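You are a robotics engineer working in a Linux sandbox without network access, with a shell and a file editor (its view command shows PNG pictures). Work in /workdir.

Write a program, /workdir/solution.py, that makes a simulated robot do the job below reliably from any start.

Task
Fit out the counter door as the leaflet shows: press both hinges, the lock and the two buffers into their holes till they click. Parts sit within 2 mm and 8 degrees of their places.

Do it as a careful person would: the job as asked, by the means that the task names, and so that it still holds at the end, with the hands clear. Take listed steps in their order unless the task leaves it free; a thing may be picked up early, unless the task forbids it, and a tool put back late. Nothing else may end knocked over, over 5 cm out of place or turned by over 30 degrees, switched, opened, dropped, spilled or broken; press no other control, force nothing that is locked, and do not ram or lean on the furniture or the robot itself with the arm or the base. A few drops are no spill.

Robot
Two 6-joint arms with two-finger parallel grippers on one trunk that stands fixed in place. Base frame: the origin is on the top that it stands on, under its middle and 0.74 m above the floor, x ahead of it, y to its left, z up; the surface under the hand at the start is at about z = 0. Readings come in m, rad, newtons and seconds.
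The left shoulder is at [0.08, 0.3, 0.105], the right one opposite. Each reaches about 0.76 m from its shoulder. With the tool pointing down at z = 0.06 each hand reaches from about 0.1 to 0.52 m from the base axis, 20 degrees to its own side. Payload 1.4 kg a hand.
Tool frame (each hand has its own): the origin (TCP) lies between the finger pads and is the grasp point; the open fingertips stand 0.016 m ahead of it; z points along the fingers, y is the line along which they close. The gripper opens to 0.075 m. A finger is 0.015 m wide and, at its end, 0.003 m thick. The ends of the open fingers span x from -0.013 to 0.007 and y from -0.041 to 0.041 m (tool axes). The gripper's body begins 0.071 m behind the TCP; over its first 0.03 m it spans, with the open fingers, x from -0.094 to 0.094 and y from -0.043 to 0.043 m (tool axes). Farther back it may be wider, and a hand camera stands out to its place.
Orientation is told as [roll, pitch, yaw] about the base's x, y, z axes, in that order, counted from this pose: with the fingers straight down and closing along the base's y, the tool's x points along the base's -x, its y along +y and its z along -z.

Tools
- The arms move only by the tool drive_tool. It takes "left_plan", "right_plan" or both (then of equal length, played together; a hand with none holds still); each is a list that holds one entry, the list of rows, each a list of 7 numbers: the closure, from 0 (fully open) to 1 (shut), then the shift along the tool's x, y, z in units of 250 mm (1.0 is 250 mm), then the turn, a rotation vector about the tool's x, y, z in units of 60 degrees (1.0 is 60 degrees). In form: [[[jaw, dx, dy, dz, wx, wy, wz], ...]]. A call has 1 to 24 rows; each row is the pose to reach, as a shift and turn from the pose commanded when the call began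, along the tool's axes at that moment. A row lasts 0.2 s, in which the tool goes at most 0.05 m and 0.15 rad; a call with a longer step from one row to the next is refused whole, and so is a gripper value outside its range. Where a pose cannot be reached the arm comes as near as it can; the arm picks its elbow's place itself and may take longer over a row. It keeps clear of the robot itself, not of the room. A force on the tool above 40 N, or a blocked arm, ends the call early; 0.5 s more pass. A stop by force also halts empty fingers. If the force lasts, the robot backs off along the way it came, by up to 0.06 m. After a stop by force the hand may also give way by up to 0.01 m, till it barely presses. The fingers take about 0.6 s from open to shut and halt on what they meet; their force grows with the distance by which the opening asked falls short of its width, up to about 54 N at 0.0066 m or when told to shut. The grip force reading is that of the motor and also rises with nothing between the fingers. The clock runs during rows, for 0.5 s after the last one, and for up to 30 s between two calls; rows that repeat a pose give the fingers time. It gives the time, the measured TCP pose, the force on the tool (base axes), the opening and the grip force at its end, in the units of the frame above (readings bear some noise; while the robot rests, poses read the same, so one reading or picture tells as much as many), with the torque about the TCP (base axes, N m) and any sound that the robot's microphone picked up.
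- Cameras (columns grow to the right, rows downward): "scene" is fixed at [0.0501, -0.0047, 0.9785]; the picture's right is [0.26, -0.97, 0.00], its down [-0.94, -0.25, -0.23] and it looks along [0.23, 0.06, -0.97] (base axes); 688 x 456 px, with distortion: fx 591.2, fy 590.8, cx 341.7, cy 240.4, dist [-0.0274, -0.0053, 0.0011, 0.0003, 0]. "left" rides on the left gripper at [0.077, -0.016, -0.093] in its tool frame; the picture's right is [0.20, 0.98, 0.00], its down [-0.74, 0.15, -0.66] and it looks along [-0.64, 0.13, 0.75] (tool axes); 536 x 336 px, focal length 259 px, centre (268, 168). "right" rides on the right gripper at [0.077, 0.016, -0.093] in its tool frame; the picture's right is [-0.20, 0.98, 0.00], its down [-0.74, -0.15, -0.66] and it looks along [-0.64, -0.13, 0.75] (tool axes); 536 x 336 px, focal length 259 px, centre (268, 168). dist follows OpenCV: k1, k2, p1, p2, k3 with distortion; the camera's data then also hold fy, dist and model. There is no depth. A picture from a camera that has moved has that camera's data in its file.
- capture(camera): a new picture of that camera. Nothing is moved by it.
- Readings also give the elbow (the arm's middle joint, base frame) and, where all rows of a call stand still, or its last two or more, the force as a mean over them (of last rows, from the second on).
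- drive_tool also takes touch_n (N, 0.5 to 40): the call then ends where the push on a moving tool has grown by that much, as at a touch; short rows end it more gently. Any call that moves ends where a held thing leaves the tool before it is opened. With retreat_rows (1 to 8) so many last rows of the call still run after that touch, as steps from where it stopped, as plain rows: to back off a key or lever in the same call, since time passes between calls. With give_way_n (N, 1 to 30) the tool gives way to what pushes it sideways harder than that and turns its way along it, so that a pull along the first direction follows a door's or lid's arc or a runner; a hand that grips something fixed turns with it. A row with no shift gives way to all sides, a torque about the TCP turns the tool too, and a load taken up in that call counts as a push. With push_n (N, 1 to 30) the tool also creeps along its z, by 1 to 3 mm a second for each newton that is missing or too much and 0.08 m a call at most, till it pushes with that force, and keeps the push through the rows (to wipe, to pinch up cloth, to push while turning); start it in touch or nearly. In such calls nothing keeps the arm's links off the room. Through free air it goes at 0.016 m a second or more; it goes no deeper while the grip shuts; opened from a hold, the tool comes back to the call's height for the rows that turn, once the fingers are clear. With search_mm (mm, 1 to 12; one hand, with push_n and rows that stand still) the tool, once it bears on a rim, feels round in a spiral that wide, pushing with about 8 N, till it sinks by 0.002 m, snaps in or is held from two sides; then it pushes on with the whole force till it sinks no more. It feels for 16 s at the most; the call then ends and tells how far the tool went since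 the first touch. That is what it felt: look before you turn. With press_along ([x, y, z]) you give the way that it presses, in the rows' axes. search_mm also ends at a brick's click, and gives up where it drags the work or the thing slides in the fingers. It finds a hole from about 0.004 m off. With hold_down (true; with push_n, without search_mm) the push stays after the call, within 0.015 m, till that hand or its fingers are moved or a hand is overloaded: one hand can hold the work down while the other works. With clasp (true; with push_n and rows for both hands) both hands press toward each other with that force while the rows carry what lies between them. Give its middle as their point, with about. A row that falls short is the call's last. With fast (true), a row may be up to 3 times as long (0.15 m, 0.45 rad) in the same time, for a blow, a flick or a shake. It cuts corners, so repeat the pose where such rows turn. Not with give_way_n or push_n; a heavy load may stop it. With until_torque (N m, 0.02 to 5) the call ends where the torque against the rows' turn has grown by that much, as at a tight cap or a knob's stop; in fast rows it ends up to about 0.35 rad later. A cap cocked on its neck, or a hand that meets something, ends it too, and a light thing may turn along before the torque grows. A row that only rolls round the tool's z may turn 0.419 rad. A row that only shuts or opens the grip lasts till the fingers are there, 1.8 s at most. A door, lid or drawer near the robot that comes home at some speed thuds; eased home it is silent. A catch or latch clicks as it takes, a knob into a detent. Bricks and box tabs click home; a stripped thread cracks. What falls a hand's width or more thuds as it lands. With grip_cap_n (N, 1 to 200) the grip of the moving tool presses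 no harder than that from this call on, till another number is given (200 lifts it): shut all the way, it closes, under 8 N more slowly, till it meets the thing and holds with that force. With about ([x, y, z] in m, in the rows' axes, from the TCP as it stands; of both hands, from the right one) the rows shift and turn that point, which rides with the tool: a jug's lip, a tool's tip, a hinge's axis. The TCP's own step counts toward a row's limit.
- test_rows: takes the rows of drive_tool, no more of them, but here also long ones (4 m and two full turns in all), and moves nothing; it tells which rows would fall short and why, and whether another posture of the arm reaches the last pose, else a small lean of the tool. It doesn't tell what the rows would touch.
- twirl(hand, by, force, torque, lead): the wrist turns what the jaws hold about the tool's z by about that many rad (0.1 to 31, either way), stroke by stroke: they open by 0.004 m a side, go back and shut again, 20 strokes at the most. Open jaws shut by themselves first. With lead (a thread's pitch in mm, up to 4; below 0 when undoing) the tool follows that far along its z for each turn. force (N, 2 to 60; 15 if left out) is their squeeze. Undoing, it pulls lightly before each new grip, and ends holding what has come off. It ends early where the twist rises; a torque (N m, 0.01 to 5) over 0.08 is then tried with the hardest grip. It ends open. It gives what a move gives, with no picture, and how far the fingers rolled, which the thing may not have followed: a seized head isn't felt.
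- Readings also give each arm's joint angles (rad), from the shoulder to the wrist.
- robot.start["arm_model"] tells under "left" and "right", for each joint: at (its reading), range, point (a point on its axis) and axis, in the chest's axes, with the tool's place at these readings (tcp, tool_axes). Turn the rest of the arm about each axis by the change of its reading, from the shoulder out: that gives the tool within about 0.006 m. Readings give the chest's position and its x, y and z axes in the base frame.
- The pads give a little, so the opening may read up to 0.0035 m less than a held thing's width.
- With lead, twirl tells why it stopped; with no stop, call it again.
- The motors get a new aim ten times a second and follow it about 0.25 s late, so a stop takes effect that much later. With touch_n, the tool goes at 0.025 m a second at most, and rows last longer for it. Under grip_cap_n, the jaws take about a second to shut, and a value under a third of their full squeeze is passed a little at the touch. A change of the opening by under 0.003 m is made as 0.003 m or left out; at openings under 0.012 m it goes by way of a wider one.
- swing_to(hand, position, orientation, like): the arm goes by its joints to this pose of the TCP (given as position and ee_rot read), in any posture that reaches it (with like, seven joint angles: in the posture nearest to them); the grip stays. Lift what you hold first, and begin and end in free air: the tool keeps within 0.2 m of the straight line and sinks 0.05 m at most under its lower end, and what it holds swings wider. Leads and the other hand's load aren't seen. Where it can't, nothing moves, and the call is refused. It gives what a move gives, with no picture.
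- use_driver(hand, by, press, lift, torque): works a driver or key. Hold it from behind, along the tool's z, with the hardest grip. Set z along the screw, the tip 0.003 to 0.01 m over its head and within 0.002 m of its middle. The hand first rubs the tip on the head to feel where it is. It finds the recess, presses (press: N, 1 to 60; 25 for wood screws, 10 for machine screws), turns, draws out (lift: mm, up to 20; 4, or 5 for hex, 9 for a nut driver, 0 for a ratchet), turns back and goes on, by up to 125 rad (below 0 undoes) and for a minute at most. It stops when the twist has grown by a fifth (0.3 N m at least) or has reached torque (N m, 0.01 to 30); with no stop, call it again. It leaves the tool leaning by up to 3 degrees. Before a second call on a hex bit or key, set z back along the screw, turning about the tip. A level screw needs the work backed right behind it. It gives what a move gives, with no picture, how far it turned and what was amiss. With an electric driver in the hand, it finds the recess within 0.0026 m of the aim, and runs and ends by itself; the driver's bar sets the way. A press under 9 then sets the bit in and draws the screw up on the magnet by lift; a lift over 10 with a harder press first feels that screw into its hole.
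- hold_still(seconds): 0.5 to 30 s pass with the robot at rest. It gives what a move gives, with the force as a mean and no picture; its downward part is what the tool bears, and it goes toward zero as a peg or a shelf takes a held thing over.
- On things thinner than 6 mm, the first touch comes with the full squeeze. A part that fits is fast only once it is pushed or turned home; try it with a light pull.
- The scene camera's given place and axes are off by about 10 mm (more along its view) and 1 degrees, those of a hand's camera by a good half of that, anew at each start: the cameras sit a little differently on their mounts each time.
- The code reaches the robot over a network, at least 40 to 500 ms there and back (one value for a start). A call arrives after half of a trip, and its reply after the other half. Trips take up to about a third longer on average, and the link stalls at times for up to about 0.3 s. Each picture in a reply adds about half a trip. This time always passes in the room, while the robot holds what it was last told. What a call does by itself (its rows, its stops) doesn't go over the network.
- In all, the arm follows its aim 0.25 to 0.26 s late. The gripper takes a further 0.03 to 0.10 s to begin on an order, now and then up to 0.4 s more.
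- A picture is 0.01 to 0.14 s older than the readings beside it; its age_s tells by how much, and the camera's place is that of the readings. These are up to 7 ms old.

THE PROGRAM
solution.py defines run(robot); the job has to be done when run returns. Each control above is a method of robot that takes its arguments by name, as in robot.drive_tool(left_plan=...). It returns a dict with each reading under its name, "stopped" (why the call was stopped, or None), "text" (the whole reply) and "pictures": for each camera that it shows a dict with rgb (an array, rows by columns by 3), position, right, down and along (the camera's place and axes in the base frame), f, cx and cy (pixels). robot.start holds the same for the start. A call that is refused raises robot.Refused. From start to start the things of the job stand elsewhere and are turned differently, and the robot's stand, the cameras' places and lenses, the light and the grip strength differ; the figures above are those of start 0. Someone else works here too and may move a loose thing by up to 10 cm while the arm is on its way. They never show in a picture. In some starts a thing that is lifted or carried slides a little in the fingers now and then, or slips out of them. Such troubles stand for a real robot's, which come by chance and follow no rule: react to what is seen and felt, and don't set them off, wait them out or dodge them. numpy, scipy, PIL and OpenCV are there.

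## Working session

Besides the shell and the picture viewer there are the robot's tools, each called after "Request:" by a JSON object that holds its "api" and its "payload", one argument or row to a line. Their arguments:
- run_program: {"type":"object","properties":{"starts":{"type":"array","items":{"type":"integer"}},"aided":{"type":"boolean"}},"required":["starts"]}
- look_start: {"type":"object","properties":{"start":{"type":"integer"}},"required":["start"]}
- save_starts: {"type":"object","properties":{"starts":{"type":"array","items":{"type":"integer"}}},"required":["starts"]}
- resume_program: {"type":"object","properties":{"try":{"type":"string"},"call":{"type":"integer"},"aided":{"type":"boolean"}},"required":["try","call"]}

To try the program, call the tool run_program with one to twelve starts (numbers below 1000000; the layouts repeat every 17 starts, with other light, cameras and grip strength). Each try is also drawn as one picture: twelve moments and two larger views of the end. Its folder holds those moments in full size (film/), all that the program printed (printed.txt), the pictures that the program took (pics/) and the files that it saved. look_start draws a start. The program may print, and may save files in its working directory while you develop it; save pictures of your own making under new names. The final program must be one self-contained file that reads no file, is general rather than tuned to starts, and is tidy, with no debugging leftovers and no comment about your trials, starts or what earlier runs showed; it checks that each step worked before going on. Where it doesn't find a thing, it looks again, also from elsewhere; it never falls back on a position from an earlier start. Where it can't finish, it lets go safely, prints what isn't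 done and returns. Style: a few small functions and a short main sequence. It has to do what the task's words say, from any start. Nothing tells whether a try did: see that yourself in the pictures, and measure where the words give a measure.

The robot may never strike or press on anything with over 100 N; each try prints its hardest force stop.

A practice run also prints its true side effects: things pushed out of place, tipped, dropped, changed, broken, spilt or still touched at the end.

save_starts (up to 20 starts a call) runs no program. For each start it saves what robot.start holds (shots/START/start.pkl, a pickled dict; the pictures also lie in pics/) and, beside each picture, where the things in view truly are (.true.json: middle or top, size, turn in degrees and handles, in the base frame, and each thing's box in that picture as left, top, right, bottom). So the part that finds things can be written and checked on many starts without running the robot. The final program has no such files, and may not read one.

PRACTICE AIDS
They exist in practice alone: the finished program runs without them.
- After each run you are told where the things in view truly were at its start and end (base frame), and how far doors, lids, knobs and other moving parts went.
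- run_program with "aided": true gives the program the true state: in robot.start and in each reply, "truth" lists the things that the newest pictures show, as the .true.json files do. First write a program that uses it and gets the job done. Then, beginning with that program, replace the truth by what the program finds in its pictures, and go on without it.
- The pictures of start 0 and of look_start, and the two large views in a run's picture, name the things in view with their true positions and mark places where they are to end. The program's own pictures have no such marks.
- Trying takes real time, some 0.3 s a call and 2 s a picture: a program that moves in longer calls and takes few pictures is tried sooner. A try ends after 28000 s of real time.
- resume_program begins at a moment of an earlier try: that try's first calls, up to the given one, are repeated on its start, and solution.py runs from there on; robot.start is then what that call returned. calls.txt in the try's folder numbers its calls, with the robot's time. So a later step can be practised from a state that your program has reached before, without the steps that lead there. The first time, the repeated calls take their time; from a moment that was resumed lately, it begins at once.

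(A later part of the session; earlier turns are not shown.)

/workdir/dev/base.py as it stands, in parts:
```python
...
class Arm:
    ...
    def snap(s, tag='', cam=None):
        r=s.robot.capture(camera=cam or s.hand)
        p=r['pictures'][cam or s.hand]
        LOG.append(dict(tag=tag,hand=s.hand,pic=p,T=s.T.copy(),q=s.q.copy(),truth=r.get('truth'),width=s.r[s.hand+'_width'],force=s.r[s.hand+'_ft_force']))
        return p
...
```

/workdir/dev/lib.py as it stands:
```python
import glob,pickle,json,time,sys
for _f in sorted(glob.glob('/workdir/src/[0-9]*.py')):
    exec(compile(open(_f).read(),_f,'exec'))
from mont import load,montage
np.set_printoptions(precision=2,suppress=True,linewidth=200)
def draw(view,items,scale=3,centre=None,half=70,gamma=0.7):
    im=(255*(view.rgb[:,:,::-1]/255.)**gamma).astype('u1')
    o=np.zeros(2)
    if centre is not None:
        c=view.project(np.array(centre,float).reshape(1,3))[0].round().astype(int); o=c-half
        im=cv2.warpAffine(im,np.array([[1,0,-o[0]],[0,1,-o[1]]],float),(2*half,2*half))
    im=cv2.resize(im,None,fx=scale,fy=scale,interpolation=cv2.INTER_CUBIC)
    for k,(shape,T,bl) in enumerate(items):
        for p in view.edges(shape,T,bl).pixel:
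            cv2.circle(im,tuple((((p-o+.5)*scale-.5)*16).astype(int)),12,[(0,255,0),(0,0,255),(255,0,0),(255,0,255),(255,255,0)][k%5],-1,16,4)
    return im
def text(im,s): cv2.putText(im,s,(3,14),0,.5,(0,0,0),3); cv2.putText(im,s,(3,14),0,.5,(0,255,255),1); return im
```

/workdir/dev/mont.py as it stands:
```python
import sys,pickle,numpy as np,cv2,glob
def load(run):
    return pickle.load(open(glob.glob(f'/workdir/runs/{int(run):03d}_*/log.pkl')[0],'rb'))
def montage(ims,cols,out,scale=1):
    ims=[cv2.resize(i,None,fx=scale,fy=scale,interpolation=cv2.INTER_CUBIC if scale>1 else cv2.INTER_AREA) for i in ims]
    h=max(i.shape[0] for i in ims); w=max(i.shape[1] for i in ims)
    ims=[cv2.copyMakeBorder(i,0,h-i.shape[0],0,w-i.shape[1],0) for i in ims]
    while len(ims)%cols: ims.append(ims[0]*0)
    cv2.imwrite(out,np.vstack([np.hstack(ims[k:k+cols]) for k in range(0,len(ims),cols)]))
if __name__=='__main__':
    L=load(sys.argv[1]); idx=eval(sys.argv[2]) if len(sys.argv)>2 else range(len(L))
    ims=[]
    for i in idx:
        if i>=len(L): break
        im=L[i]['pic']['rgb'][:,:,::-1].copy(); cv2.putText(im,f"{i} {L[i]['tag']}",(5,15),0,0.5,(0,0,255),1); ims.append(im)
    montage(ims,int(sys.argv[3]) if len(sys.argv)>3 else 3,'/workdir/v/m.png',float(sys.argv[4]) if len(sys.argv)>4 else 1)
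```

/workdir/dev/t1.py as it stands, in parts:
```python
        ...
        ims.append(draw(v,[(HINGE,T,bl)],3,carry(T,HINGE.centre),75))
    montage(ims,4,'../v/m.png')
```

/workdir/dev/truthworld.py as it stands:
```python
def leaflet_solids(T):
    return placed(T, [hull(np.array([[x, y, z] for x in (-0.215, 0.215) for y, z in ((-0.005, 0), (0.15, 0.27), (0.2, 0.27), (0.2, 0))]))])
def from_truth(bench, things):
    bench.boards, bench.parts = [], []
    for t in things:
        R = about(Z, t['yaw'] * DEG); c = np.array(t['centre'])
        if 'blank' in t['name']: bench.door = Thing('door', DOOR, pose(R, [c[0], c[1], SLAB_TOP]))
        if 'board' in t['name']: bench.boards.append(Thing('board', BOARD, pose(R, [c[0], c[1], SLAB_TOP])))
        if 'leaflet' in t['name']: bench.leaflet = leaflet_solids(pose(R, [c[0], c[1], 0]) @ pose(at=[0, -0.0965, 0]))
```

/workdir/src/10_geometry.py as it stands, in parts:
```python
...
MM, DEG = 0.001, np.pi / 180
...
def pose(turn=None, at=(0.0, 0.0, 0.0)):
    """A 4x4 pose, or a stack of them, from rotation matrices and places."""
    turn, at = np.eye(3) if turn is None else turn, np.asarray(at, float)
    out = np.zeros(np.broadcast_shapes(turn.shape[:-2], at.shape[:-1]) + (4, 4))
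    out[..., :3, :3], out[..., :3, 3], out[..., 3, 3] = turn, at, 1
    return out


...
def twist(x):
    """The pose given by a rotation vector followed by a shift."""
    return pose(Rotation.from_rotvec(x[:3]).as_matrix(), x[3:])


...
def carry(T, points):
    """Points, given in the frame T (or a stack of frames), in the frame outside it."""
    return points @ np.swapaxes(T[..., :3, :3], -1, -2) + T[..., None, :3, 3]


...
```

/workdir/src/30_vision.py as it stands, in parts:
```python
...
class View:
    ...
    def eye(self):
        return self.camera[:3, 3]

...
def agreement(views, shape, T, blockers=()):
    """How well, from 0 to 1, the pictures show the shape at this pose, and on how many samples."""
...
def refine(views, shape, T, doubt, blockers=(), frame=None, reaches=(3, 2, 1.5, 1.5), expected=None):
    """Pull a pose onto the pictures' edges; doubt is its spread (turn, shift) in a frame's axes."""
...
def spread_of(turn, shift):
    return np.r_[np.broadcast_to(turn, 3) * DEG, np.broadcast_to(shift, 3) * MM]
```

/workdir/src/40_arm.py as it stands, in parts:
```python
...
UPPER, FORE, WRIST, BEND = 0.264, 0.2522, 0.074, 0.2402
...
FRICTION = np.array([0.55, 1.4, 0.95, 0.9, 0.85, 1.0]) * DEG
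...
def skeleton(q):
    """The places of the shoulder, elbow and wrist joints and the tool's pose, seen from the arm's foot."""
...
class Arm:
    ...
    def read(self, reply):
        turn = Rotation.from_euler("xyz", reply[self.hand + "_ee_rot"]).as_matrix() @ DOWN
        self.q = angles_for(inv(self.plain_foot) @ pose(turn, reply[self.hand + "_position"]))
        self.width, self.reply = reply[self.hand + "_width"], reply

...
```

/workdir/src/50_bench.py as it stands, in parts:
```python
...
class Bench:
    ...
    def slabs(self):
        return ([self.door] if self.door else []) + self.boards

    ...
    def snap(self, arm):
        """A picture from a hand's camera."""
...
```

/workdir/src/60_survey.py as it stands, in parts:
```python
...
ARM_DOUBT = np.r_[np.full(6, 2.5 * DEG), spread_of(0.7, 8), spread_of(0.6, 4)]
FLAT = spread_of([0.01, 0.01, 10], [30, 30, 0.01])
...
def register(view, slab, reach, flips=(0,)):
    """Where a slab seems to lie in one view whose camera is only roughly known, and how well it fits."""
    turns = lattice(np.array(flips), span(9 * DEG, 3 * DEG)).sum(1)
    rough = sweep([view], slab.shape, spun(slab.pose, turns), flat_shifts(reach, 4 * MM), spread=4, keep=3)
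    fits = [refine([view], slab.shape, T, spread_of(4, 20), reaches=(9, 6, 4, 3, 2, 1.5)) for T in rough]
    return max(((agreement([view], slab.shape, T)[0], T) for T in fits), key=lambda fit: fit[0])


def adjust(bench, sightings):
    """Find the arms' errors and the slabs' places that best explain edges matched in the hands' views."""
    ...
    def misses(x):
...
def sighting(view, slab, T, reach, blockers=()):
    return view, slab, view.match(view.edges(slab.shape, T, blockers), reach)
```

Request:
{"api": "run_program", "payload": {
  "starts": [0,1,12],
  "aided": true
}}

```text
start 0: the program ran to its end; ended at 177 s after 77 calls; force stops 0; side effects: none; picture: runs/009_start0/film.png
truly, at the start (base frame, m): counter door blank middle [0.247, 0.026, 0.009], turned 22.0 degrees; concealed hinge middle [0.366, 0.27, 0.046], turned 2.0 degrees; concealed hinge middle [0.36, -0.255, 0.046], turned -180.0 degrees; brass cupboard lock middle [0.272, -0.232, 0.016], turned 0.0 degrees; door buffer middle [0.266, 0.342, 0.008], turned -149.0 degrees; door buffer middle [0.219, -0.247, 0.008], turned 112.0 degrees; hinge parts board middle [0.326, 0.268, 0.009], turned -88.0 degrees; lock parts board middle [0.32, -0.255, 0.009], turned -90.0 degrees; counter door leaflet middle [0.572, 0.037, 0.133], turned -88.0 degrees
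truly, at the end (base frame, m): counter door blank middle [0.247, 0.026, 0.009], turned 22.0 degrees; concealed hinge middle [0.366, 0.27, 0.046], turned 2.0 degrees; concealed hinge middle [0.36, -0.255, 0.046], turned -180.0 degrees; brass cupboard lock middle [0.272, -0.232, 0.016], turned 0.0 degrees; door buffer middle [0.266, 0.342, 0.008], turned -149.0 degrees; door buffer middle [0.219, -0.247, 0.008], turned 112.0 degrees; lock parts board middle [0.32, -0.255, 0.009], turned -90.0 degrees
left 0.89 [ -0.15   2.42  -0.06 -12.12  -2.1    6.94] [-1.08 -1.36  0.21 -0.13 -0.76 -0.46]
left 0.88 [  1.37   1.99  -0.23 -14.38   5.22  -5.41] [-0.11 -1.06 -0.08  0.47  0.37  0.21]
left 0.84 [0.33 1.77 0.87 3.91 7.86 0.01] [ 0.3   0.94  0.25  0.33  0.43 -0.33]
left 0.88 [ 0.91  1.86  0.69  3.8  12.19  5.24] [-0.23  0.73  0.18 -0.1   0.4   0.21]
left 0.89 [-0.46  2.51  1.01 -5.88 -3.93 12.61] [ 0.03  0.43 -0.16  0.08 -0.52  0.09]
left 0.89 [1.19 1.18 0.58 3.38 4.44 3.02] [-0.    0.68  0.1  -0.06  0.7   0.03]
right 0.9 [ 1.96  0.54 -1.08 -2.21  9.63 11.61] [ 0.09  0.46  0.03  0.38  0.82 -0.2 ]
right 0.89 [ 2.66  0.34 -1.23 -9.84 11.79  5.05] [ 0.29  0.22  0.09 -0.04 -0.35  0.16]
right 0.9 [ 2.53  0.89 -1.21 -3.67  6.07  2.86] [-0.01  0.16 -0.05  0.02 -0.18  0.38]
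right 0.84 [ 3.16  0.57 -0.25 -9.94 11.6   3.21] [ 0.02 -0.48 -0.02  0.14  0.02 -0.53]
right 0.88 [ 2.94  1.86 -0.69 -8.11 12.53  2.72] [ 0.07 -0.68 -0.05  0.17 -0.48  0.49]
right 0.91 [ 2.82  1.11 -0.59 -2.14  8.92  9.56] [ 0.44 -0.88 -0.5   0.88  0.9   0.53]
[-0.59  0.5  -1.01 -0.14 -1.14  0.96 -0.16 -0.78 -0.05 -0.73  0.32 -3.64 -0.25 -0.21 -0.04 -1.68  1.19 10.81]
[-0.2   0.49 -0.58  0.98  1.   -0.84 -0.78 -1.2  -0.02  0.93 -0.22 -3.08 -0.03  0.14 -0.14  3.19  2.56  0.37]
cpu 7 s, sim 177 s, calls 77, pictures 29

start 1: the program ran to its end; ended at 202 s after 84 calls; force stops 0; side effects: none; picture: runs/009_start1/film.png
truly, at the start (base frame, m): counter door blank middle [0.286, 0.165, 0.009], turned 155.0 degrees; concealed hinge middle [0.555, 0.239, 0.046], turned -44.0 degrees; concealed hinge middle [0.18, -0.117, 0.046], turned 135.0 degrees; brass cupboard lock middle [0.108, 0.011, 0.015], turned 76.0 degrees; door buffer middle [0.55, 0.351, 0.008], turned -66.0 degrees; door buffer middle [0.179, -0.204, 0.008], turned 101.0 degrees; hinge parts board middle [0.527, 0.266, 0.009], turned -134.0 degrees; counter door leaflet middle [0.573, -0.032, 0.133], turned -137.0 degrees; lock parts board middle [0.152, -0.088, 0.009], turned -135.0 degrees
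truly, at the end (base frame, m): counter door blank middle [0.286, 0.165, 0.009], turned 155.0 degrees; concealed hinge middle [0.555, 0.239, 0.046], turned -44.0 degrees; concealed hinge middle [0.18, -0.117, 0.046], turned 135.0 degrees; brass cupboard lock middle [0.108, 0.011, 0.015], turned 76.0 degrees; door buffer middle [0.55, 0.351, 0.008], turned -66.0 degrees; door buffer middle [0.179, -0.204, 0.008], turned 101.0 degrees
left 0.88 [ 0.98 -0.7   0.09 -1.12  2.55  5.36] [-0.1   0.48  0.26  0.14 -0.29  0.16]
left 0.88 [0.63 0.09 0.12 5.16 1.36 4.32] [-0.35  0.45  0.13 -0.35  0.17 -0.38]
left 0.87 [ 0.79 -0.78 -0.02  1.8   4.87  3.35] [-0.2  -0.81  0.12  0.21  0.26  0.3 ]
left 0.89 [ 0.71 -1.25 -0.07  4.06  0.4   2.63] [ 0.12  0.86 -0.02 -0.07 -0.24  0.45]
left 0.89 [ 1.11 -0.17  0.07  2.96  0.2   3.53] [ 0.   -0.71 -0.13  0.09 -0.4  -0.08]
left 0.88 [ 0.89 -0.95 -0.13  0.42  1.49  4.07] [-0.1  -1.2   0.14 -0.26 -0.57 -0.1 ]
right 0.75 [  1.41  -0.08  -2.12 -11.89  15.81  -2.74] [0.45 0.58 0.   0.18 0.72 0.22]
right 0.88 [ 0.05 -0.73 -2.55 -2.95 10.73  7.16] [-0.04 -0.09  0.07  0.2  -0.07 -0.66]
right 0.86 [ 1.2  -1.48 -2.66 -4.37 11.17 -2.08] [ 0.16 -0.42 -0.04  1.25  0.93  0.03]
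right 0.91 [ -0.28  -0.07  -3.31 -12.92  -3.49  13.02] [ 0.02  0.49  0.33 -0.47  0.05  0.54]
right 0.43 [ 2.76 -2.5  -1.55  2.19 -7.9   6.81] [ 0.44  0.22  0.09 -0.19 -0.97  0.21]
right 0.92 [ 0.5  -0.07 -2.73 -1.39  8.32  9.74] [-0.1  -0.14 -0.04 -0.03  0.21 -0.32]
[ 0.04  0.   -1.79  1.47 -0.32  0.14  0.54 -0.52  0.   -0.44 -0.59 -8.08  0.17 -0.18 -0.34  2.78 -1.28  4.93]
[-0.49  1.19 -0.9   0.61 -2.49 -2.23 -0.12 -1.26 -0.04  0.46  0.62 -5.27 -0.53  0.36 -0.34  7.43 -4.48  3.98]
cpu 7 s, sim 202 s, calls 84, pictures 29

start 12: the program ran to its end; ended at 182 s after 82 calls; force stops 0; side effects: none; picture: runs/009_start12/film.png
truly, at the start (base frame, m): counter door blank middle [0.265, 0.105, 0.009], turned 146.0 degrees; concealed hinge middle [0.637, 0.271, 0.01], turned -168.0 degrees; concealed hinge middle [0.218, -0.192, 0.018], turned -163.0 degrees; brass cupboard lock middle [0.138, -0.076, 0.016], turned -51.0 degrees; door buffer middle [0.562, 0.34, 0.01], turned -19.0 degrees; door buffer middle [0.058, -0.078, 0.01], turned 49.0 degrees; hinge parts board middle [0.52, 0.279, 0.009], turned -135.0 degrees; counter door leaflet middle [0.521, -0.09, 0.133], turned -134.0 degrees; lock parts board middle [0.151, -0.128, 0.009], turned -141.0 degrees
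truly, at the end (base frame, m): counter door blank middle [0.265, 0.105, 0.009], turned 146.0 degrees; concealed hinge middle [0.637, 0.271, 0.01], turned -168.0 degrees; concealed hinge middle [0.218, -0.192, 0.018], turned -163.0 degrees; brass cupboard lock middle [0.138, -0.076, 0.016], turned -51.0 degrees; door buffer middle [0.562, 0.34, 0.01], turned -19.0 degrees; door buffer middle [0.058, -0.078, 0.01], turned 49.0 degrees
left 0.9 [ 0.7  -0.35  2.01 -0.01  3.87  3.27] [-0.19  0.72 -0.22 -0.02 -0.17 -0.18]
left 0.89 [ 2.08  0.6   1.84 -3.89  5.53  4.78] [-0.09 -0.86  0.55 -0.09 -0.14 -0.24]
left 0.89 [ 2.53  0.92  1.75  2.55  7.47 -0.59] [-0.42  0.4   0.29  0.06  0.3   0.07]
left 0.89 [2.53 0.16 2.13 3.16 7.77 0.74] [ 0.41 -0.56 -0.32 -0.01  0.21  0.47]
left 0.91 [ 3.32  0.01  1.93  5.16  6.23 -3.04] [ 0.09  0.48  0.17 -0.02  0.3   0.22]
left 0.87 [ 1.82 -0.29  1.52  0.85  1.66  2.92] [ 0.31 -0.71 -0.24  0.17  0.02  0.21]
right 0.92 [-2.39  1.66  1.29 -2.5  -7.52 -6.71] [ 0.34  0.81 -0.03 -0.22  0.5   0.09]
right 0.92 [-2.61  0.34  2.2  -6.16 -8.26 -1.62] [ 0.52 -0.81  1.94 -1.2  -0.37  0.16]
right 0.89 [-1.76  0.69  2.56  8.9  -9.71  5.13] [ 0.03  0.21  0.68 -0.43 -0.02 -0.13]
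right 0.92 [-0.27  0.76  2.28  5.59 -2.73  2.97] [ 0.29 -0.18  0.4  -0.28 -0.49 -0.12]
right 0.91 [-1.17  1.9   0.75  2.86 -3.8   0.8 ] [-0.52 -0.7  -0.11  0.52 -0.04 -0.03]
right 0.92 [ -1.86   1.39   1.19  -8.59 -10.89   5.36] [-0.27  1.03 -0.14 -0.09 -0.25 -0.61]
[-0.35  0.79 -1.56  1.83 -0.64  1.62  0.62 -0.95 -0.03 -0.27  3.09 -4.23  0.38 -0.29 -0.16  0.47 -0.04  2.01]
[-0.03  0.58 -0.55  0.81 -1.22  2.75 -0.86 -0.84 -0.    0.4  -3.22 -1.91 -0.47 -0.21  0.28 -4.55 -4.8  -7.58]
cpu 7 s, sim 182 s, calls 82, pictures 29
```

```bash
cd /workdir/dev; cat >> lib.py <<'E'
exec(open('/workdir/dev/truthworld.py').read())
class Fake:
    class Refused(Exception): pass
def getlog(run,start=None):
    f=glob.glob(f'/workdir/runs/{int(run):03d}_start{"*" if start is None else start}/log.pkl')[0]
    L=pickle.load(open(f,'rb'))
    for c in L['calls']:
        for p in c[2].get('pictures',{}).values(): p['rgb']=cv2.imdecode(p['rgb'],1)
    return L
class Replay(Fake):
    def __init__(s,L): s.L=L; s.start=L['start']; s.n=0
    def __getattr__(s,name):
        def call(**kw):
            if s.n>=len(s.L['calls']): raise EOFError
            c=s.L['calls'][s.n]; s.n+=1
            assert c[0]==name,(s.n,c[0],name)
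            if 'refused' in c[2]: raise s.Refused(c[2]['refused'])
            return c[2]
        return call
def views_of(L):
    """bench + all hand views of a log (uncalibrated)"""
    r=Replay(L); b=Bench(r); V=[]; b.scene=[]; last={}
    for n,(name,kw,out) in enumerate(L['calls']):
        if name=='capture':
            if kw['camera']=='scene': b.scene.append(out['pictures']['scene']); continue
            arm=b.arms[kw['camera']=='right']; r.n=n; v=b.snap(arm); v.n=n; v.last=last.get(arm.hand); V.append(v)
        elif 'left_position' in out:
            for arm in b.arms:
                q=arm.q; arm.read(out)
                if arm.hand+'_plan' in kw: last[arm.hand]=arm.q-q
    return b,V
E
cat > t3.py <<'E'
from lib import *
data={}
for st in (0,1,12):
    L=getlog(9,st); b,V=views_of(L); from_truth(b,L['start']['truth']); b.views=V
    for v,n in zip(V,L['notes']): v.aim=n['aim']
    seen=[]
    for v in V:
        s,T=register(v,b.door,0.04)
        if s>.6: seen.append(sighting(v,b.door,T,1.5))
    adjust(b,seen)
    for it in range(2):
        seen=[]
        for v in V:
            for slab in b.slabs:
                T=refine([v],slab.shape,slab.pose,spread_of(1,5),reaches=(6,4,2,1.5)); a,c=agreement([v],slab.shape,T)
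                if a>.45 and c>40: seen.append(sighting(v,slab,T,1.5))
        t=time.time(); adjust(b,seen)
    print(st,len(seen),time.time()-t,[np.round(s.pose[:2,3]*1000) for s in b.slabs])
    for arm in b.arms: print(arm.errors / np.r_[[DEG] * 6, spread_of(1, 1), spread_of(1, 1)])
    print(np.array([np.sqrt(np.average(v.misses(m,s.pose)**2,weights=m.weight)) for v,s,m in seen]))
    data[st]=(b,V,seen)
    for v in V: v.maps={}
    b.robot=None
    for a in b.arms: a.robot=None
pickle.dump(data,open('cal9.pkl','wb'))
E
python t3.py
```

```text
0 49 6.440152883529663 [array([247.,  25.]), array([ 272., -232.]), array([328., 267.]), array([ 319., -258.])]
[-0.84  0.99 -0.67 -0.5  -1.12 -0.24  0.03 -1.12 -0.07 -0.7  -0.05 -1.4  -0.55 -0.25 -0.18 -1.45  1.17  8.76]
[ 0.17  1.02 -0.42  0.92  1.29 -1.25 -0.2  -1.24  0.01  0.7   0.11 -2.54 -0.44  0.08 -0.29  4.15  0.92 -1.29]
[0.68 0.58 1.1  0.45 0.63 0.6  0.85 1.25 0.54 0.63 0.79 0.74 2.04 1.27 0.71 0.84 2.6  1.37 1.61 0.6  1.09 1.18 0.88 1.44 1.27 1.1  0.72 0.77 0.99 0.85 0.8  0.55 1.23 1.22 0.85 0.8  0.85 1.66 0.47
 1.5  0.65 0.86 0.97 1.48 1.52 0.84 0.94 0.72 1.26]
1 55 6.460699796676636 [array([286., 166.]), array([108.,  11.]), array([528., 270.]), array([154., -87.])]
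[ 0.22  0.47 -0.35  0.28 -0.4   0.78  0.08 -0.89  0.02  0.09  0.31 -5.35 -0.07 -0.18 -0.32  3.51 -0.82  1.79]
[-0.15  1.37 -0.47 -0.27 -1.94 -2.1   0.33 -1.01 -0.01 -0.12 -0.38 -4.52 -0.65  0.76  0.18  4.95 -5.21  3.94]
[1.66 0.67 0.68 0.62 0.88 0.87 0.37 1.07 2.55 1.06 0.61 0.44 0.91 0.83 0.43 0.56 0.82 1.67 1.1  0.65 1.2  0.78 0.81 0.71 1.03 1.1  0.98 1.56 2.07 1.17 0.82 0.75 0.59 0.68 1.87 0.6  0.55 0.63 0.5
 0.69 0.81 0.84 0.51 1.04 0.61 1.3  2.25 1.61 1.46 0.82 0.72 1.14 0.65 0.73 1.3 ]
12 55 4.959316253662109 [array([261., 109.]), array([138., -76.]), array([517., 284.]), array([ 147., -124.])]
[-0.02  1.01 -0.    0.85 -0.77  2.11  0.11 -0.98 -0.    0.24  0.86 -1.6   0.31 -0.22 -0.05  0.29  2.41 -2.1 ]
[ 0.03  1.34 -0.31  0.44 -1.1   2.69 -0.21 -1.05  0.   -0.07 -1.01 -1.65 -0.62 -0.05  0.43 -4.91 -4.71 -8.96]
[2.04 0.71 0.32 0.73 0.46 0.97 0.62 0.5  1.1  1.45 1.55 3.47 0.7  0.68 0.96 1.6  0.69 0.5  0.68 0.53 0.97 0.79 1.38 1.27 1.57 0.91 0.63 0.81 0.63 1.1  1.14 0.9  1.07 0.9  0.93 1.05 0.78 0.59 0.84
 0.54 0.44 0.73 1.05 1.03 1.72 1.18 0.35 0.36 0.66 0.45 0.61 0.76 0.55 1.41 0.63]
```

```bash
cd /workdir/dev; sed -i "s/if 'board' in t\['name'\]/if 'parts board' in t['name']/" truthworld.py; python t3.py > /dev/null; cat > t4.py <<'E'
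from lib import *
data=pickle.load(open('cal9.pkl','rb'))
def levers(q):
    # height gradient of hand's mass centre
    Q=q+np.r_[np.zeros((1,6)),np.eye(6)*1e-4]; z=carry(skeleton(Q)[1],np.array([[-0.03,0,-0.09]]))[:,0,2]
    return -(z[1:]-z[0])/1e-4
for st,(b,V,seen) in data.items():
  tr={s:s.pose.copy() for s in b.slabs}
  for model in ('base','flex','back','load','lens','geom','flex+load'):
    def cam(x,v):
        k=b.arms.index(v.arm); e=x[k*48:k*48+48]; a=v.arm; q=v.q+e[:6]*ARM_DOUBT[:6]; lv=v.lv
        if 'flex' in model: q=q+e[18:24]*lv*np.array([0,3,3,10,10,20])*DEG
        if 'back' in model: q=q+e[24:30]*np.sign(v.aim-v.q)*0.5*DEG
        if 'load' in model: q=q+e[30:36]*np.tanh(lv/0.01)*0.5*DEG
        if 'geom' in model: q=q+e[39:45]*v.q*0.01
        return a.plain_foot@twist(e[6:12]*ARM_DOUBT[6:12])@skeleton(q)[1]@a.plain_mount@twist(e[12:18]*ARM_DOUBT[12:]),e
    for v in V: v.lv=levers(v.q)
    def f(x,raw=False):
        out=[x]; P={s:tr[s]@twist(FLAT*[0,0,*d,0]) for s,d in zip(b.slabs,x[96:].reshape(-1,3))}; C={v:cam(x,v) for v in V}
        for v,s,m in seen:
            c,e=C[v]; f0=v.focal; m0=v.middle
            if 'lens' in model: v.focal=f0*(1+.01*e[36]); v.middle=m0+e[37:39]*2
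            miss=v.misses(m,P[s],c); v.focal=f0; v.middle=m0
            out.append(np.sqrt(np.average(np.minimum(miss**2,4),weights=m.weight)) if raw else (np.arcsinh(miss/2)*np.sqrt(m.weight*100/(len(miss)+60)))[::2]*1.4)
        return out[1:] if raw else np.concatenate(out)
    x=np.zeros(96+9)
    for k,a in enumerate(b.arms): x[k*48:k*48+18]=a.errors/ARM_DOUBT
    r=least_squares(f,x,max_nfev=5); x=r.x
    print(st,model,'cost %.0f'%(2*r.cost),'rms %.2f'%np.mean(f(x,True)),[x[k*48+18:k*48+45][abs(x[k*48+18:k*48+45])>1e-3] for k in (0,1)])
    if 'flex' in model: print('   ',[x[k*48:k*48+18]*ARM_DOUBT/np.r_[[DEG] * 6, spread_of(1, 1), spread_of(1, 1)] for k in (0,1)])
E
time python t4.py
```

```text
0 base cost 717 rms 0.95 [array([], dtype=float64), array([], dtype=float64)]
0 flex cost 470 rms 0.75 [array([ 0.98, -1.96,  0.58, -0.72, -0.02]), array([ 1.33,  0.24, -0.07,  0.04, -1.54])]
    [array([-0.9 , -0.91,  2.46, -1.52, -1.24,  0.  ,  0.24, -0.76, -0.07, -0.64, -2.39, -0.75, -0.47, -0.45, -0.41, -0.28,  4.02,  6.64]), array([ 0.05, -0.56, -0.17,  1.03,  1.3 , -1.53, -0.1 , -0.92,  0.  ,  1.01,  2.37, -4.16, -0.31,  0.13, -0.24,  3.83,  2.85, -1.97])]
0 back cost 482 rms 0.75 [array([-0.28, -0.01, -0.23, -0.04, -0.11,  0.03]), array([-0.65, -0.27, -0.21, -0.22, -0.4 ,  0.05])]
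0 load cost 632 rms 0.88 [array([ 0.07, -0.03,  0.08, -0.15,  0.09]), array([ 0.08, -0.03,  0.19,  0.68, -0.93])]
0 lens cost 689 rms 0.94 [array([-1.25, -0.54,  0.07]), array([-0.08, -0.29,  1.54])]
0 geom cost 396 rms 0.67 [array([-0.54, -0.05, -0.89, -1.29, -0.3 ,  0.1 ]), array([-0.4 ,  1.07, -0.21, -1.3 , -1.01,  0.13])]
0 flex+load cost 423 rms 0.71 [array([ 0.98, -2.16,  0.48, -0.68, -0.07,  0.21,  0.31,  0.23,  0.  ]), array([ 1.14,  0.53, -0.32, -0.6 , -0.4 , -0.04, -0.04,  0.08,  0.59, -0.58])]
    [array([-0.93, -0.82,  2.68, -1.7 , -1.21,  0.03,  0.21, -0.85, -0.07, -0.69, -2.4 ,  0.1 , -0.37, -0.4 , -0.36, -0.32,  3.88,  6.61]), array([ 0.09, -0.47, -0.45,  1.2 ,  1.35, -1.38, -0.15, -1.03,  0.01,  1.08,  2.47, -6.22, -0.34,  0.12, -0.24,  3.77,  3.34, -2.89])]
1 base cost 787 rms 0.91 [array([], dtype=float64), array([], dtype=float64)]
1 flex cost 430 rms 0.68 [array([ 1.38,  0.02,  0.6 ,  0.58, -0.34]), array([ 0.91,  0.04,  0.04, -0.42, -0.3 ])]
    [array([ 0.14, -1.3 ,  0.07,  0.11, -0.36,  0.51,  0.4 , -0.8 ,  0.01,  0.09, -0.54, -2.39,  0.15, -0.1 , -0.24,  2.85, -1.53,  4.18]), array([-0.17, -1.15,  0.54, -0.69, -1.93, -2.07, -0.59, -0.67, -0.01,  0.13,  0.69, -2.89, -0.37,  0.75,  0.17,  5.07, -3.63,  4.67])]
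1 back cost 517 rms 0.76 [array([-0.25,  0.33, -0.13, -0.12, -0.18,  0.14]), array([-0.33, -0.12, -0.06, -0.2 , -0.17,  0.04])]
1 load cost 664 rms 0.82 [array([ 0.03, -0.01,  0.19,  0.14,  0.18]), array([ 0.08,  0.02,  0.35, -0.36, -0.24])]
1 lens cost 760 rms 0.89 [array([-0.86, -0.02,  0.65]), array([-0.9, -0.3,  0.2])]
1 geom cost 439 rms 0.67 [array([-0.22,  0.39, -0.66, -1.85, -0.68, -0.03]), array([-0.31,  0.52, -0.41, -0.78,  0.11,  0.04])]
1 flex+load cost 379 rms 0.62 [array([ 1.38,  0.06,  0.56,  0.67, -0.17, -0.1 ,  0.  ,  0.03, -0.05, -0.09]), array([ 0.89, -0.24,  0.03,  0.09,  0.01, -0.07,  0.1 ,  0.34, -0.25, -0.33])]
    [array([ 0.16, -1.23,  0.04,  0.11, -0.36,  0.51,  0.39, -0.82,  0.01,  0.11, -0.29, -2.3 ,  0.17, -0.09, -0.23,  2.83, -1.48,  4.24]), array([-0.21, -0.85,  1.25, -1.33, -2.04, -2.13, -0.42, -0.87, -0.02,  0.11,  0.36,  0.57, -0.34,  0.74,  0.16,  5.03, -4.32,  5.77])]
12 base cost 692 rms 0.86 [array([], dtype=float64), array([], dtype=float64)]
12 flex cost 420 rms 0.65 [array([ 1.43, -0.77,  0.84,  0.47,  0.35]), array([ 1.13,  0.25, -0.17, -0.03, -0.53])]
    [array([-0.  , -0.99,  1.52,  0.19, -0.71,  2.12,  0.31, -0.96, -0.  , -0.09, -0.68,  1.57,  0.52, -0.09,  0.1 , -0.4 ,  1.81, -0.28]), array([-0.13, -1.02, -0.09,  0.85, -1.21,  2.66, -0.81, -0.94, -0.01,  0.3 ,  0.94, -4.28, -0.47, -0.18,  0.28, -4.14, -2.97, -8.99])]
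12 back cost 473 rms 0.70 [array([-0.38, -0.12, -0.16, -0.16,  0.06, -0.03]), array([-0.17,  0.12,  0.05,  0.02,  0.08, -0.18])]
12 load cost 570 rms 0.78 [array([0.1 , 0.08, 0.65, 0.39, 0.11]), array([ 0.08, -0.  ,  0.2 , -0.15,  0.1 ])]
12 lens cost 655 rms 0.84 [array([-0.53,  0.64,  1.03]), array([-0.84, -0.34, -1.75])]
12 geom cost 378 rms 0.61 [array([-0.13, -0.18, -1.16, -2.12, -0.69,  0.16]), array([-0.04,  0.95, -0.31, -1.04, -0.65,  0.01])]
12 flex+load cost 360 rms 0.61 [array([ 1.17, -0.21,  0.25, -0.19, -0.11, -0.04,  0.11,  0.51,  0.44,  0.28]), array([ 1.1 ,  0.33, -0.21,  0.02, -0.12, -0.07, -0.01,  0.07, -0.01, -0.21])]
    [array([-0.03, -0.52,  1.43, -0.33, -0.74,  2.09,  0.22, -1.05, -0.  , -0.22, -0.1 ,  3.29,  0.38, -0.09,  0.11, -0.48,  1.05, -0.18]), array([-0.16, -0.93, -0.1 ,  0.78, -1.19,  2.65, -0.77, -0.94, -0.01,  0.36,  0.44, -3.92, -0.43, -0.19,  0.26, -4.08, -3.01, -8.74])]
real	1m46.117s
user	1m55.266s
sys	0m0.463s
```

```bash
cd /workdir/dev; cat > t4.py <<'E'
from lib import *
import sys
data=pickle.load(open('cal9.pkl','rb'))
def levers(q):
    Q=q+np.r_[np.zeros((1,6)),np.eye(6)*1e-4]; J,T=skeleton(Q); z=carry(T,np.array([[-0.035,0,-0.10]]))[:,0,2]
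    h=z*1.0+J[:,3,2]*0.4+J[:,2,2]*0.8+J[:,1,2]*1.3
    return -(h[1:]-h[0])/1e-4*9.8
def vtw(T): return np.c_[Rotation.from_matrix(T[:,:3,:3]).as_rotvec(),T[:,:3,3]]
for st,(b,V,seen) in data.items():
  tr=np.array([s.pose for s in b.slabs]); P=[];Rs=[]
  for v,s,m in seen:
    T=s.pose
    for it in range(6):
        miss=v.misses(m,T); w=np.sqrt(m.weight/(1+(miss/(2 if it<2 else .7))**2)*100/(len(miss)+60))
        J=np.stack([v.misses(m,T@twist(1e-5*e))-miss for e in np.eye(6)],1)/1e-5*w[:,None]
        J2=np.r_[J,np.diag(1/spread_of(5,20))]; T=T@twist(np.linalg.lstsq(J2,-np.r_[miss*w,np.zeros(6)],rcond=None)[0])
    P.append(inv(v.camera)@T); Rs.append(np.linalg.qr(J)[1])
  iP=inv(np.array(P)); Rs=np.array(Rs); k=np.array([b.arms.index(v.arm) for v,s,m in seen]); si=np.array([b.slabs.index(s) for v,s,m in seen])
  Q=np.array([v.q for v,s,m in seen]); LV=np.array([levers(q) for q in Q]); SG=np.array([np.sign(v.last) for v,s,m in seen]); SA=np.array([np.clip((v.aim-v.q)/FRICTION*2,-1,1) for v,s,m in seen])
  for model in sys.argv[1:]:
    def f(x):
        E=x[:96].reshape(2,48); e=E[k]; q=Q+e[:,:6]*ARM_DOUBT[:6]
        if 'flex' in model: q=q+e[:,18:24]*LV*np.array([0,.3,.3,1,1,1])*DEG
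        if 'back' in model: q=q+e[:,24:30]*SA*0.2*DEG
        if 'last' in model: q=q+e[:,24:30]*SG*0.2*DEG
        if 'load' in model: q=q+e[:,30:36]*np.tanh(LV/0.1)*0.2*DEG
        if 'geom' in model: q=q+e[:,39:45]*Q*0.01
        F=np.array([a.plain_foot@twist(e[6:12]*ARM_DOUBT[6:12]) for a,e in zip(b.arms,E)]); M=np.array([a.plain_mount@twist(e[12:18]*ARM_DOUBT[12:]) for a,e in zip(b.arms,E)])
        S=np.array([T@twist(FLAT*[0,0,*d,0]) for T,d in zip(tr,x[96:].reshape(-1,3))])
        r=np.einsum('nij,nj->ni',Rs,vtw(iP@inv(F[k]@skeleton(q)[1]@M[k])@S[si]))
        n=norm(r,axis=1,keepdims=True); return np.r_[x,(r*np.sqrt(np.log1p((n/3)**2))*3/n).ravel()]
    x=np.zeros(96+9)
    for j,a in enumerate(b.arms): x[j*48:j*48+18]=a.errors/ARM_DOUBT
    r=least_squares(f,x,max_nfev=15); x=r.x
    print(st,model,'cost %.0f'%(2*r.cost),'prior %.0f'%(x@x),[x[j*48+18:j*48+45][abs(x[j*48+18:j*48+45])>1e-4] for j in (0,1)])
    if model==sys.argv[-1]:
        for j in (0,1): print('   ',x[j*48:j*48+18]*ARM_DOUBT/np.r_[[DEG] * 6, spread_of(1, 1), spread_of(1, 1)])
        print(norm(r.fun[105:].reshape(-1,6),axis=1))
print(LV.mean(0),LV.std(0))
E
time python t4.py base flex geom flex+geom flex+last flex+back+geom flex+back+load flex+back 2>&1 | sed 's/array//g'
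```

```text
0 base cost 769 prior 18 [([], dtype=float64), ([], dtype=float64)]
0 flex cost 567 prior 27 [([ 0.3 , -1.5 ,  0.36, -1.2 ,  0.07]), ([ 0.4 ,  1.98, -0.26,  0.47, -1.19])]
0 geom cost 496 prior 25 [([-0.58, -0.05, -0.86, -1.17, -0.12,  0.09]), ([-0.53,  0.87, -0.38, -1.73, -1.19,  0.22])]
0 flex+geom cost 449 prior 39 [([-0.49, -0.13, -0.23, -0.98,  0.22, -0.49,  2.05, -0.88, -2.  , -0.9 ,  0.08]), ([ 0.06,  1.65, -0.05, -0.75,  0.09, -0.41,  1.13, -0.4 , -0.78, -2.13,  0.19])]
0 flex+last cost 411 prior 23 [([ 0.3 , -1.27,  0.44, -0.62,  0.34, -0.43,  0.1 , -0.44, -0.34, -0.48,  0.35]), ([ 0.3 ,  0.74,  0.12,  0.37,  0.3 , -1.54,  0.64,  0.22, -0.28, -0.66,  0.53])]
0 flex+back+geom cost 335 prior 41 [([-0.33,  0.26, -0.28, -0.42, -0.11, -0.48,  0.46,  0.31, -0.05,  0.02,  0.29, -0.26,  1.34, -0.99, -1.81, -0.69,  0.01]), ([-0.29,  1.46, -0.02, -1.2 , -0.14, -1.35,  0.61,  0.36, -0.09, -0.28,  0.53,  0.13,  2.29, -0.62, -0.7 , -1.88,  0.01])]
0 flex+back+load cost 267 prior 30 [([ 0.17, -1.  ,  0.48,  0.39,  0.06, -0.68, -0.17, -0.45, -0.06, -0.31,  0.43,  1.62,  0.07,  0.32, -0.74,  0.07]), ([ 0.08,  1.12, -0.02,  0.08, -0.16, -1.11, -0.39, -0.51, -0.41, -0.23,  0.28,  1.52, -0.07,  0.55,  1.23, -0.31])]
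0 flex+back cost 446 prior 22 [([ 0.3 , -1.37,  0.53, -0.43,  0.31, -0.42,  0.52, -0.05, -0.24, -0.2 ,  0.23]), ([ 0.34,  0.75,  0.18,  0.54, -0.05, -1.43,  0.88,  0.14, -0.23, -0.51,  0.54])]
    [-0.78 -0.62  3.03 -1.43 -1.29  0.07  0.21 -0.78 -0.06 -0.53 -2.09 -0.53 -0.34 -0.45 -0.42 -0.04  3.79  6.63]
    [ 0.06  0.18 -1.78  1.24  1.1  -1.51 -0.16 -1.15  0.    0.66  1.9  -3.03 -0.22  0.05 -0.35  4.46  0.57  0.59]
[1.86 2.56 3.64 1.41 3.4  2.14 2.88 2.77 0.99 3.06 1.13 1.73 1.68 3.02 2.56 1.98 4.59 4.45 2.17 1.52 5.06 4.02 3.32 4.91 2.79 5.47 1.89 1.14 3.91 2.18 2.28 1.75 2.46 1.42 0.89 1.63 1.35 2.67 4.37
 3.39 1.89 1.29 2.69 2.57 1.14 2.11 3.96 4.58 4.55]
1 base cost 746 prior 14 [([], dtype=float64), ([], dtype=float64)]
1 flex cost 522 prior 18 [([ 0.33,  0.9 ,  0.25,  0.54, -0.34]), ([ 0.25,  1.12, -0.3 , -0.56,  0.86])]
1 geom cost 556 prior 19 [([-0.23,  0.47, -0.58, -1.75, -0.69, -0.04]), ([-0.4 ,  0.38, -0.14, -0.11,  0.66,  0.05])]
1 flex+geom cost 462 prior 31 [([-0.33,  1.23,  0.28,  0.7 , -1.25, -0.33,  2.03, -0.45, -0.16, -0.1 , -0.03]), ([-0.03,  0.84,  0.77, -0.12, -0.44, -0.52,  0.66,  0.18,  1.73, -0.63,  0.03])]
1 flex+last cost 245 prior 20 [([ 0.22,  0.61,  0.26,  0.94,  0.32, -0.85,  0.27, -0.36, -0.11, -0.51,  0.12]), ([ 0.27,  0.51,  0.18, -0.07, -0.06, -0.86, -0.73, -0.3 , -0.41, -0.54,  0.29])]
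1 flex+back+geom cost 265 prior 27 [([-0.33,  1.03,  0.28,  1.17, -0.3 , -0.68, -0.54, -0.25, -0.11, -0.22, -0.06, -0.2 ,  2.04, -0.4 , -0.07,  0.34,  0.  ]), ([ 0.12,  0.91,  0.16,  0.1 ,  0.15, -0.77, -0.72, -0.42, -0.61, -0.38,  0.53, -0.27,  0.34, -0.39,  0.5 , -0.42, -0.05])]
1 flex+back+load cost 284 prior 23 [([ 0.25,  0.88,  0.11,  0.47,  0.  , -0.79, -0.66, -0.29, -0.12, -0.23,  0.03,  0.42, -0.07,  0.06,  0.23,  0.04]), ([ 0.19, -0.12,  0.21,  0.17, -0.24, -0.78, -0.29, -0.01,  0.05, -0.26,  0.23,  1.22,  0.02,  0.9 ,  0.45, -0.43])]
1 flex+back cost 317 prior 20 [([ 0.28,  0.92,  0.15,  0.75,  0.07, -0.78, -0.63, -0.36, -0.12, -0.29,  0.01]), ([ 0.35,  0.32,  0.1 ,  0.16,  0.17, -0.75, -1.01, -0.36, -0.45, -0.38,  0.45])]
    [ 0.19 -0.24 -2.12  0.7  -0.38  0.59  0.17 -0.88  0.01 -0.03 -0.74 -4.8   0.09 -0.1  -0.21  2.68 -1.84  4.5 ]
    [-0.29 -0.75 -0.15 -0.5  -1.97 -2.15 -0.39 -0.83 -0.02  0.15  0.88 -2.46 -0.23  0.63  0.04  5.52 -3.86  5.78]
[3.2  3.07 1.8  1.55 1.03 2.33 1.34 1.95 2.05 2.16 1.18 0.78 1.32 1.37 1.39 2.43 2.77 1.35 1.62 2.44 4.18 1.7  1.28 1.17 0.67 2.99 2.13 1.22 1.6  1.75 4.96 3.74 4.29 0.82 4.27 2.63 2.1  2.18 2.93
 2.93 1.51 1.09 1.17 1.38 0.88 4.48 1.32 1.25 0.93 2.15 0.48 3.86 2.74 2.11 1.44]
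12 base cost 744 prior 17 [([], dtype=float64), ([], dtype=float64)]
12 flex cost 546 prior 23 [([0.39, 0.52, 0.65, 1.11, 0.26]), ([ 0.28,  1.18, -0.36, -0.08, -0.7 ])]
12 geom cost 521 prior 27 [([ 0.  , -0.1 , -1.16, -2.04, -0.81,  0.15]), ([-0.09,  1.11, -0.31, -0.85, -0.64,  0.04])]
12 flex+geom cost 481 prior 33 [([-0.15,  0.4 ,  0.35,  0.33,  1.61, -0.07,  0.92, -0.96, -0.89, -0.57,  0.2 ]), ([-0.16,  0.86, -0.56, -0.86, -0.22, -0.1 ,  1.41, -0.37, -1.28, -0.98,  0.02])]
12 flex+last cost 403 prior 21 [([ 0.23,  0.04,  0.4 ,  0.79,  1.04, -1.02, -0.74, -0.38, -0.37, -0.33,  0.09]), ([ 0.37,  0.67, -0.05,  0.15, -0.72, -0.77,  0.1 ,  0.02, -0.12, -0.49,  0.4 ])]
12 flex+back+geom cost 313 prior 35 [([-0.2 ,  0.29,  0.59,  0.6 ,  1.66, -0.94, -0.2 , -0.15, -0.46, -0.19, -0.74, -0.25,  0.98, -0.76, -0.34, -0.77,  0.24]), ([-0.2 ,  0.61, -0.49, -0.79, -0.52, -0.61, -0.12,  0.06, -0.09, -0.16, -0.27,  0.  ,  1.43, -0.54, -1.35, -0.87,  0.04])]
12 flex+back+load cost 264 prior 22 [([ 0.17,  0.22,  0.22,  0.5 ,  0.33, -0.88, -0.28, -0.21, -0.27, -0.11,  0.07,  1.39,  0.01,  0.72,  0.56,  0.58]), ([ 0.21,  0.38, -0.08, -0.09, -0.18, -0.65,  0.2 , -0.05, -0.09, -0.2 , -0.29,  0.84, -0.02,  0.63,  0.07, -0.32])]
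12 flex+back cost 378 prior 22 [([ 0.23,  0.13,  0.54,  1.11,  0.46, -1.03, -0.49, -0.3 , -0.26, -0.13,  0.08]), ([ 0.32,  0.81, -0.08,  0.31, -0.73, -0.64, -0.04, -0.11, -0.1 , -0.18,  0.05])]
    [-0.03  0.36 -0.01  0.78 -0.76  2.12 -0.15 -1.18 -0.   -0.25 -0.36  1.03  0.5  -0.09  0.11 -0.64  0.24  2.07]
    [-0.17 -0.49 -1.4   0.95 -1.23  2.7  -0.67 -1.02 -0.01  0.33  0.64 -4.26 -0.4  -0.22  0.21 -3.74 -3.26 -8.67]
[4.08 2.71 1.09 2.19 1.83 1.82 3.15 0.68 2.   1.52 4.49 5.04 0.7  1.43 1.85 1.11 1.99 1.61 2.1  1.98 0.93 1.81 2.51 4.39 1.48 2.29 2.04 1.81 0.6  3.   1.27 1.39 5.14 4.31 4.9  1.7  1.98 0.65 0.83
 1.81 1.56 1.69 2.9  3.78 1.4  2.83 2.45 2.75 2.83 3.17 1.82 3.59 1.47 2.75 1.35]
[ 0.    4.09  5.6   0.3   0.01 -0.  ] [0.   3.58 0.38 0.42 0.3  0.03]
real	0m30.370s
user	0m57.096s
sys	0m0.239s
```

```bash
cd /workdir/dev; cat > t5.py <<'E'
from lib import *
def grav(q):
    lean=np.cumsum(q[...,1:4],-1)-[0,BEND,0]
    return np.cumsum((np.sin(lean)*[9.0,5.4,1.7])[...,::-1],-1)[...,::-1]
def jac(q):
    T=skeleton(q+np.r_[np.zeros((1,6)),np.eye(6)*1e-5])[1]
    return np.array([np.r_[(t[:3,3]-T[0,:3,3]),Rotation.from_matrix(t[:3,:3]@T[0,:3,:3].T).as_rotvec()] for t in T[1:]])/1e-5
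import matplotlib; matplotlib.use('Agg'); import matplotlib.pyplot as P
fig,ax=P.subplots(3,6,figsize=(20,10))
for st,c in zip((0,1,12),'rgb'):
    L=getlog(9,st); b,V=views_of(L)
    for v,n in zip(V,L['notes']):
        r=L['calls'][v.n-1][2]; h=v.arm.hand; lag=n['aim']-v.q; W=np.r_[r[h+'_ft_force'],r[h+'_moment']]; tau=jac(v.q)@W
        g=np.r_[0,grav(v.q),0,0]
        for j in range(6):
            m='o' if h=='left' else 'x'
            ax[0,j].plot(v.last[j],lag[j]/DEG,c+m); ax[1,j].plot(lag[j]/DEG,tau[j],c+m); ax[2,j].plot(g[j],lag[j]/DEG,c+m)
P.tight_layout(); P.savefig('../v/m.png',dpi=75)
E
python t5.py
```

```text
Traceback (most recent call last):
  File "/workdir/dev/t5.py", line 8, in <module>
    import matplotlib; matplotlib.use('Agg'); import matplotlib.pyplot as P
    ^^^^^^^^^^^^^^^^^
ModuleNotFoundError: No module named 'matplotlib'
```

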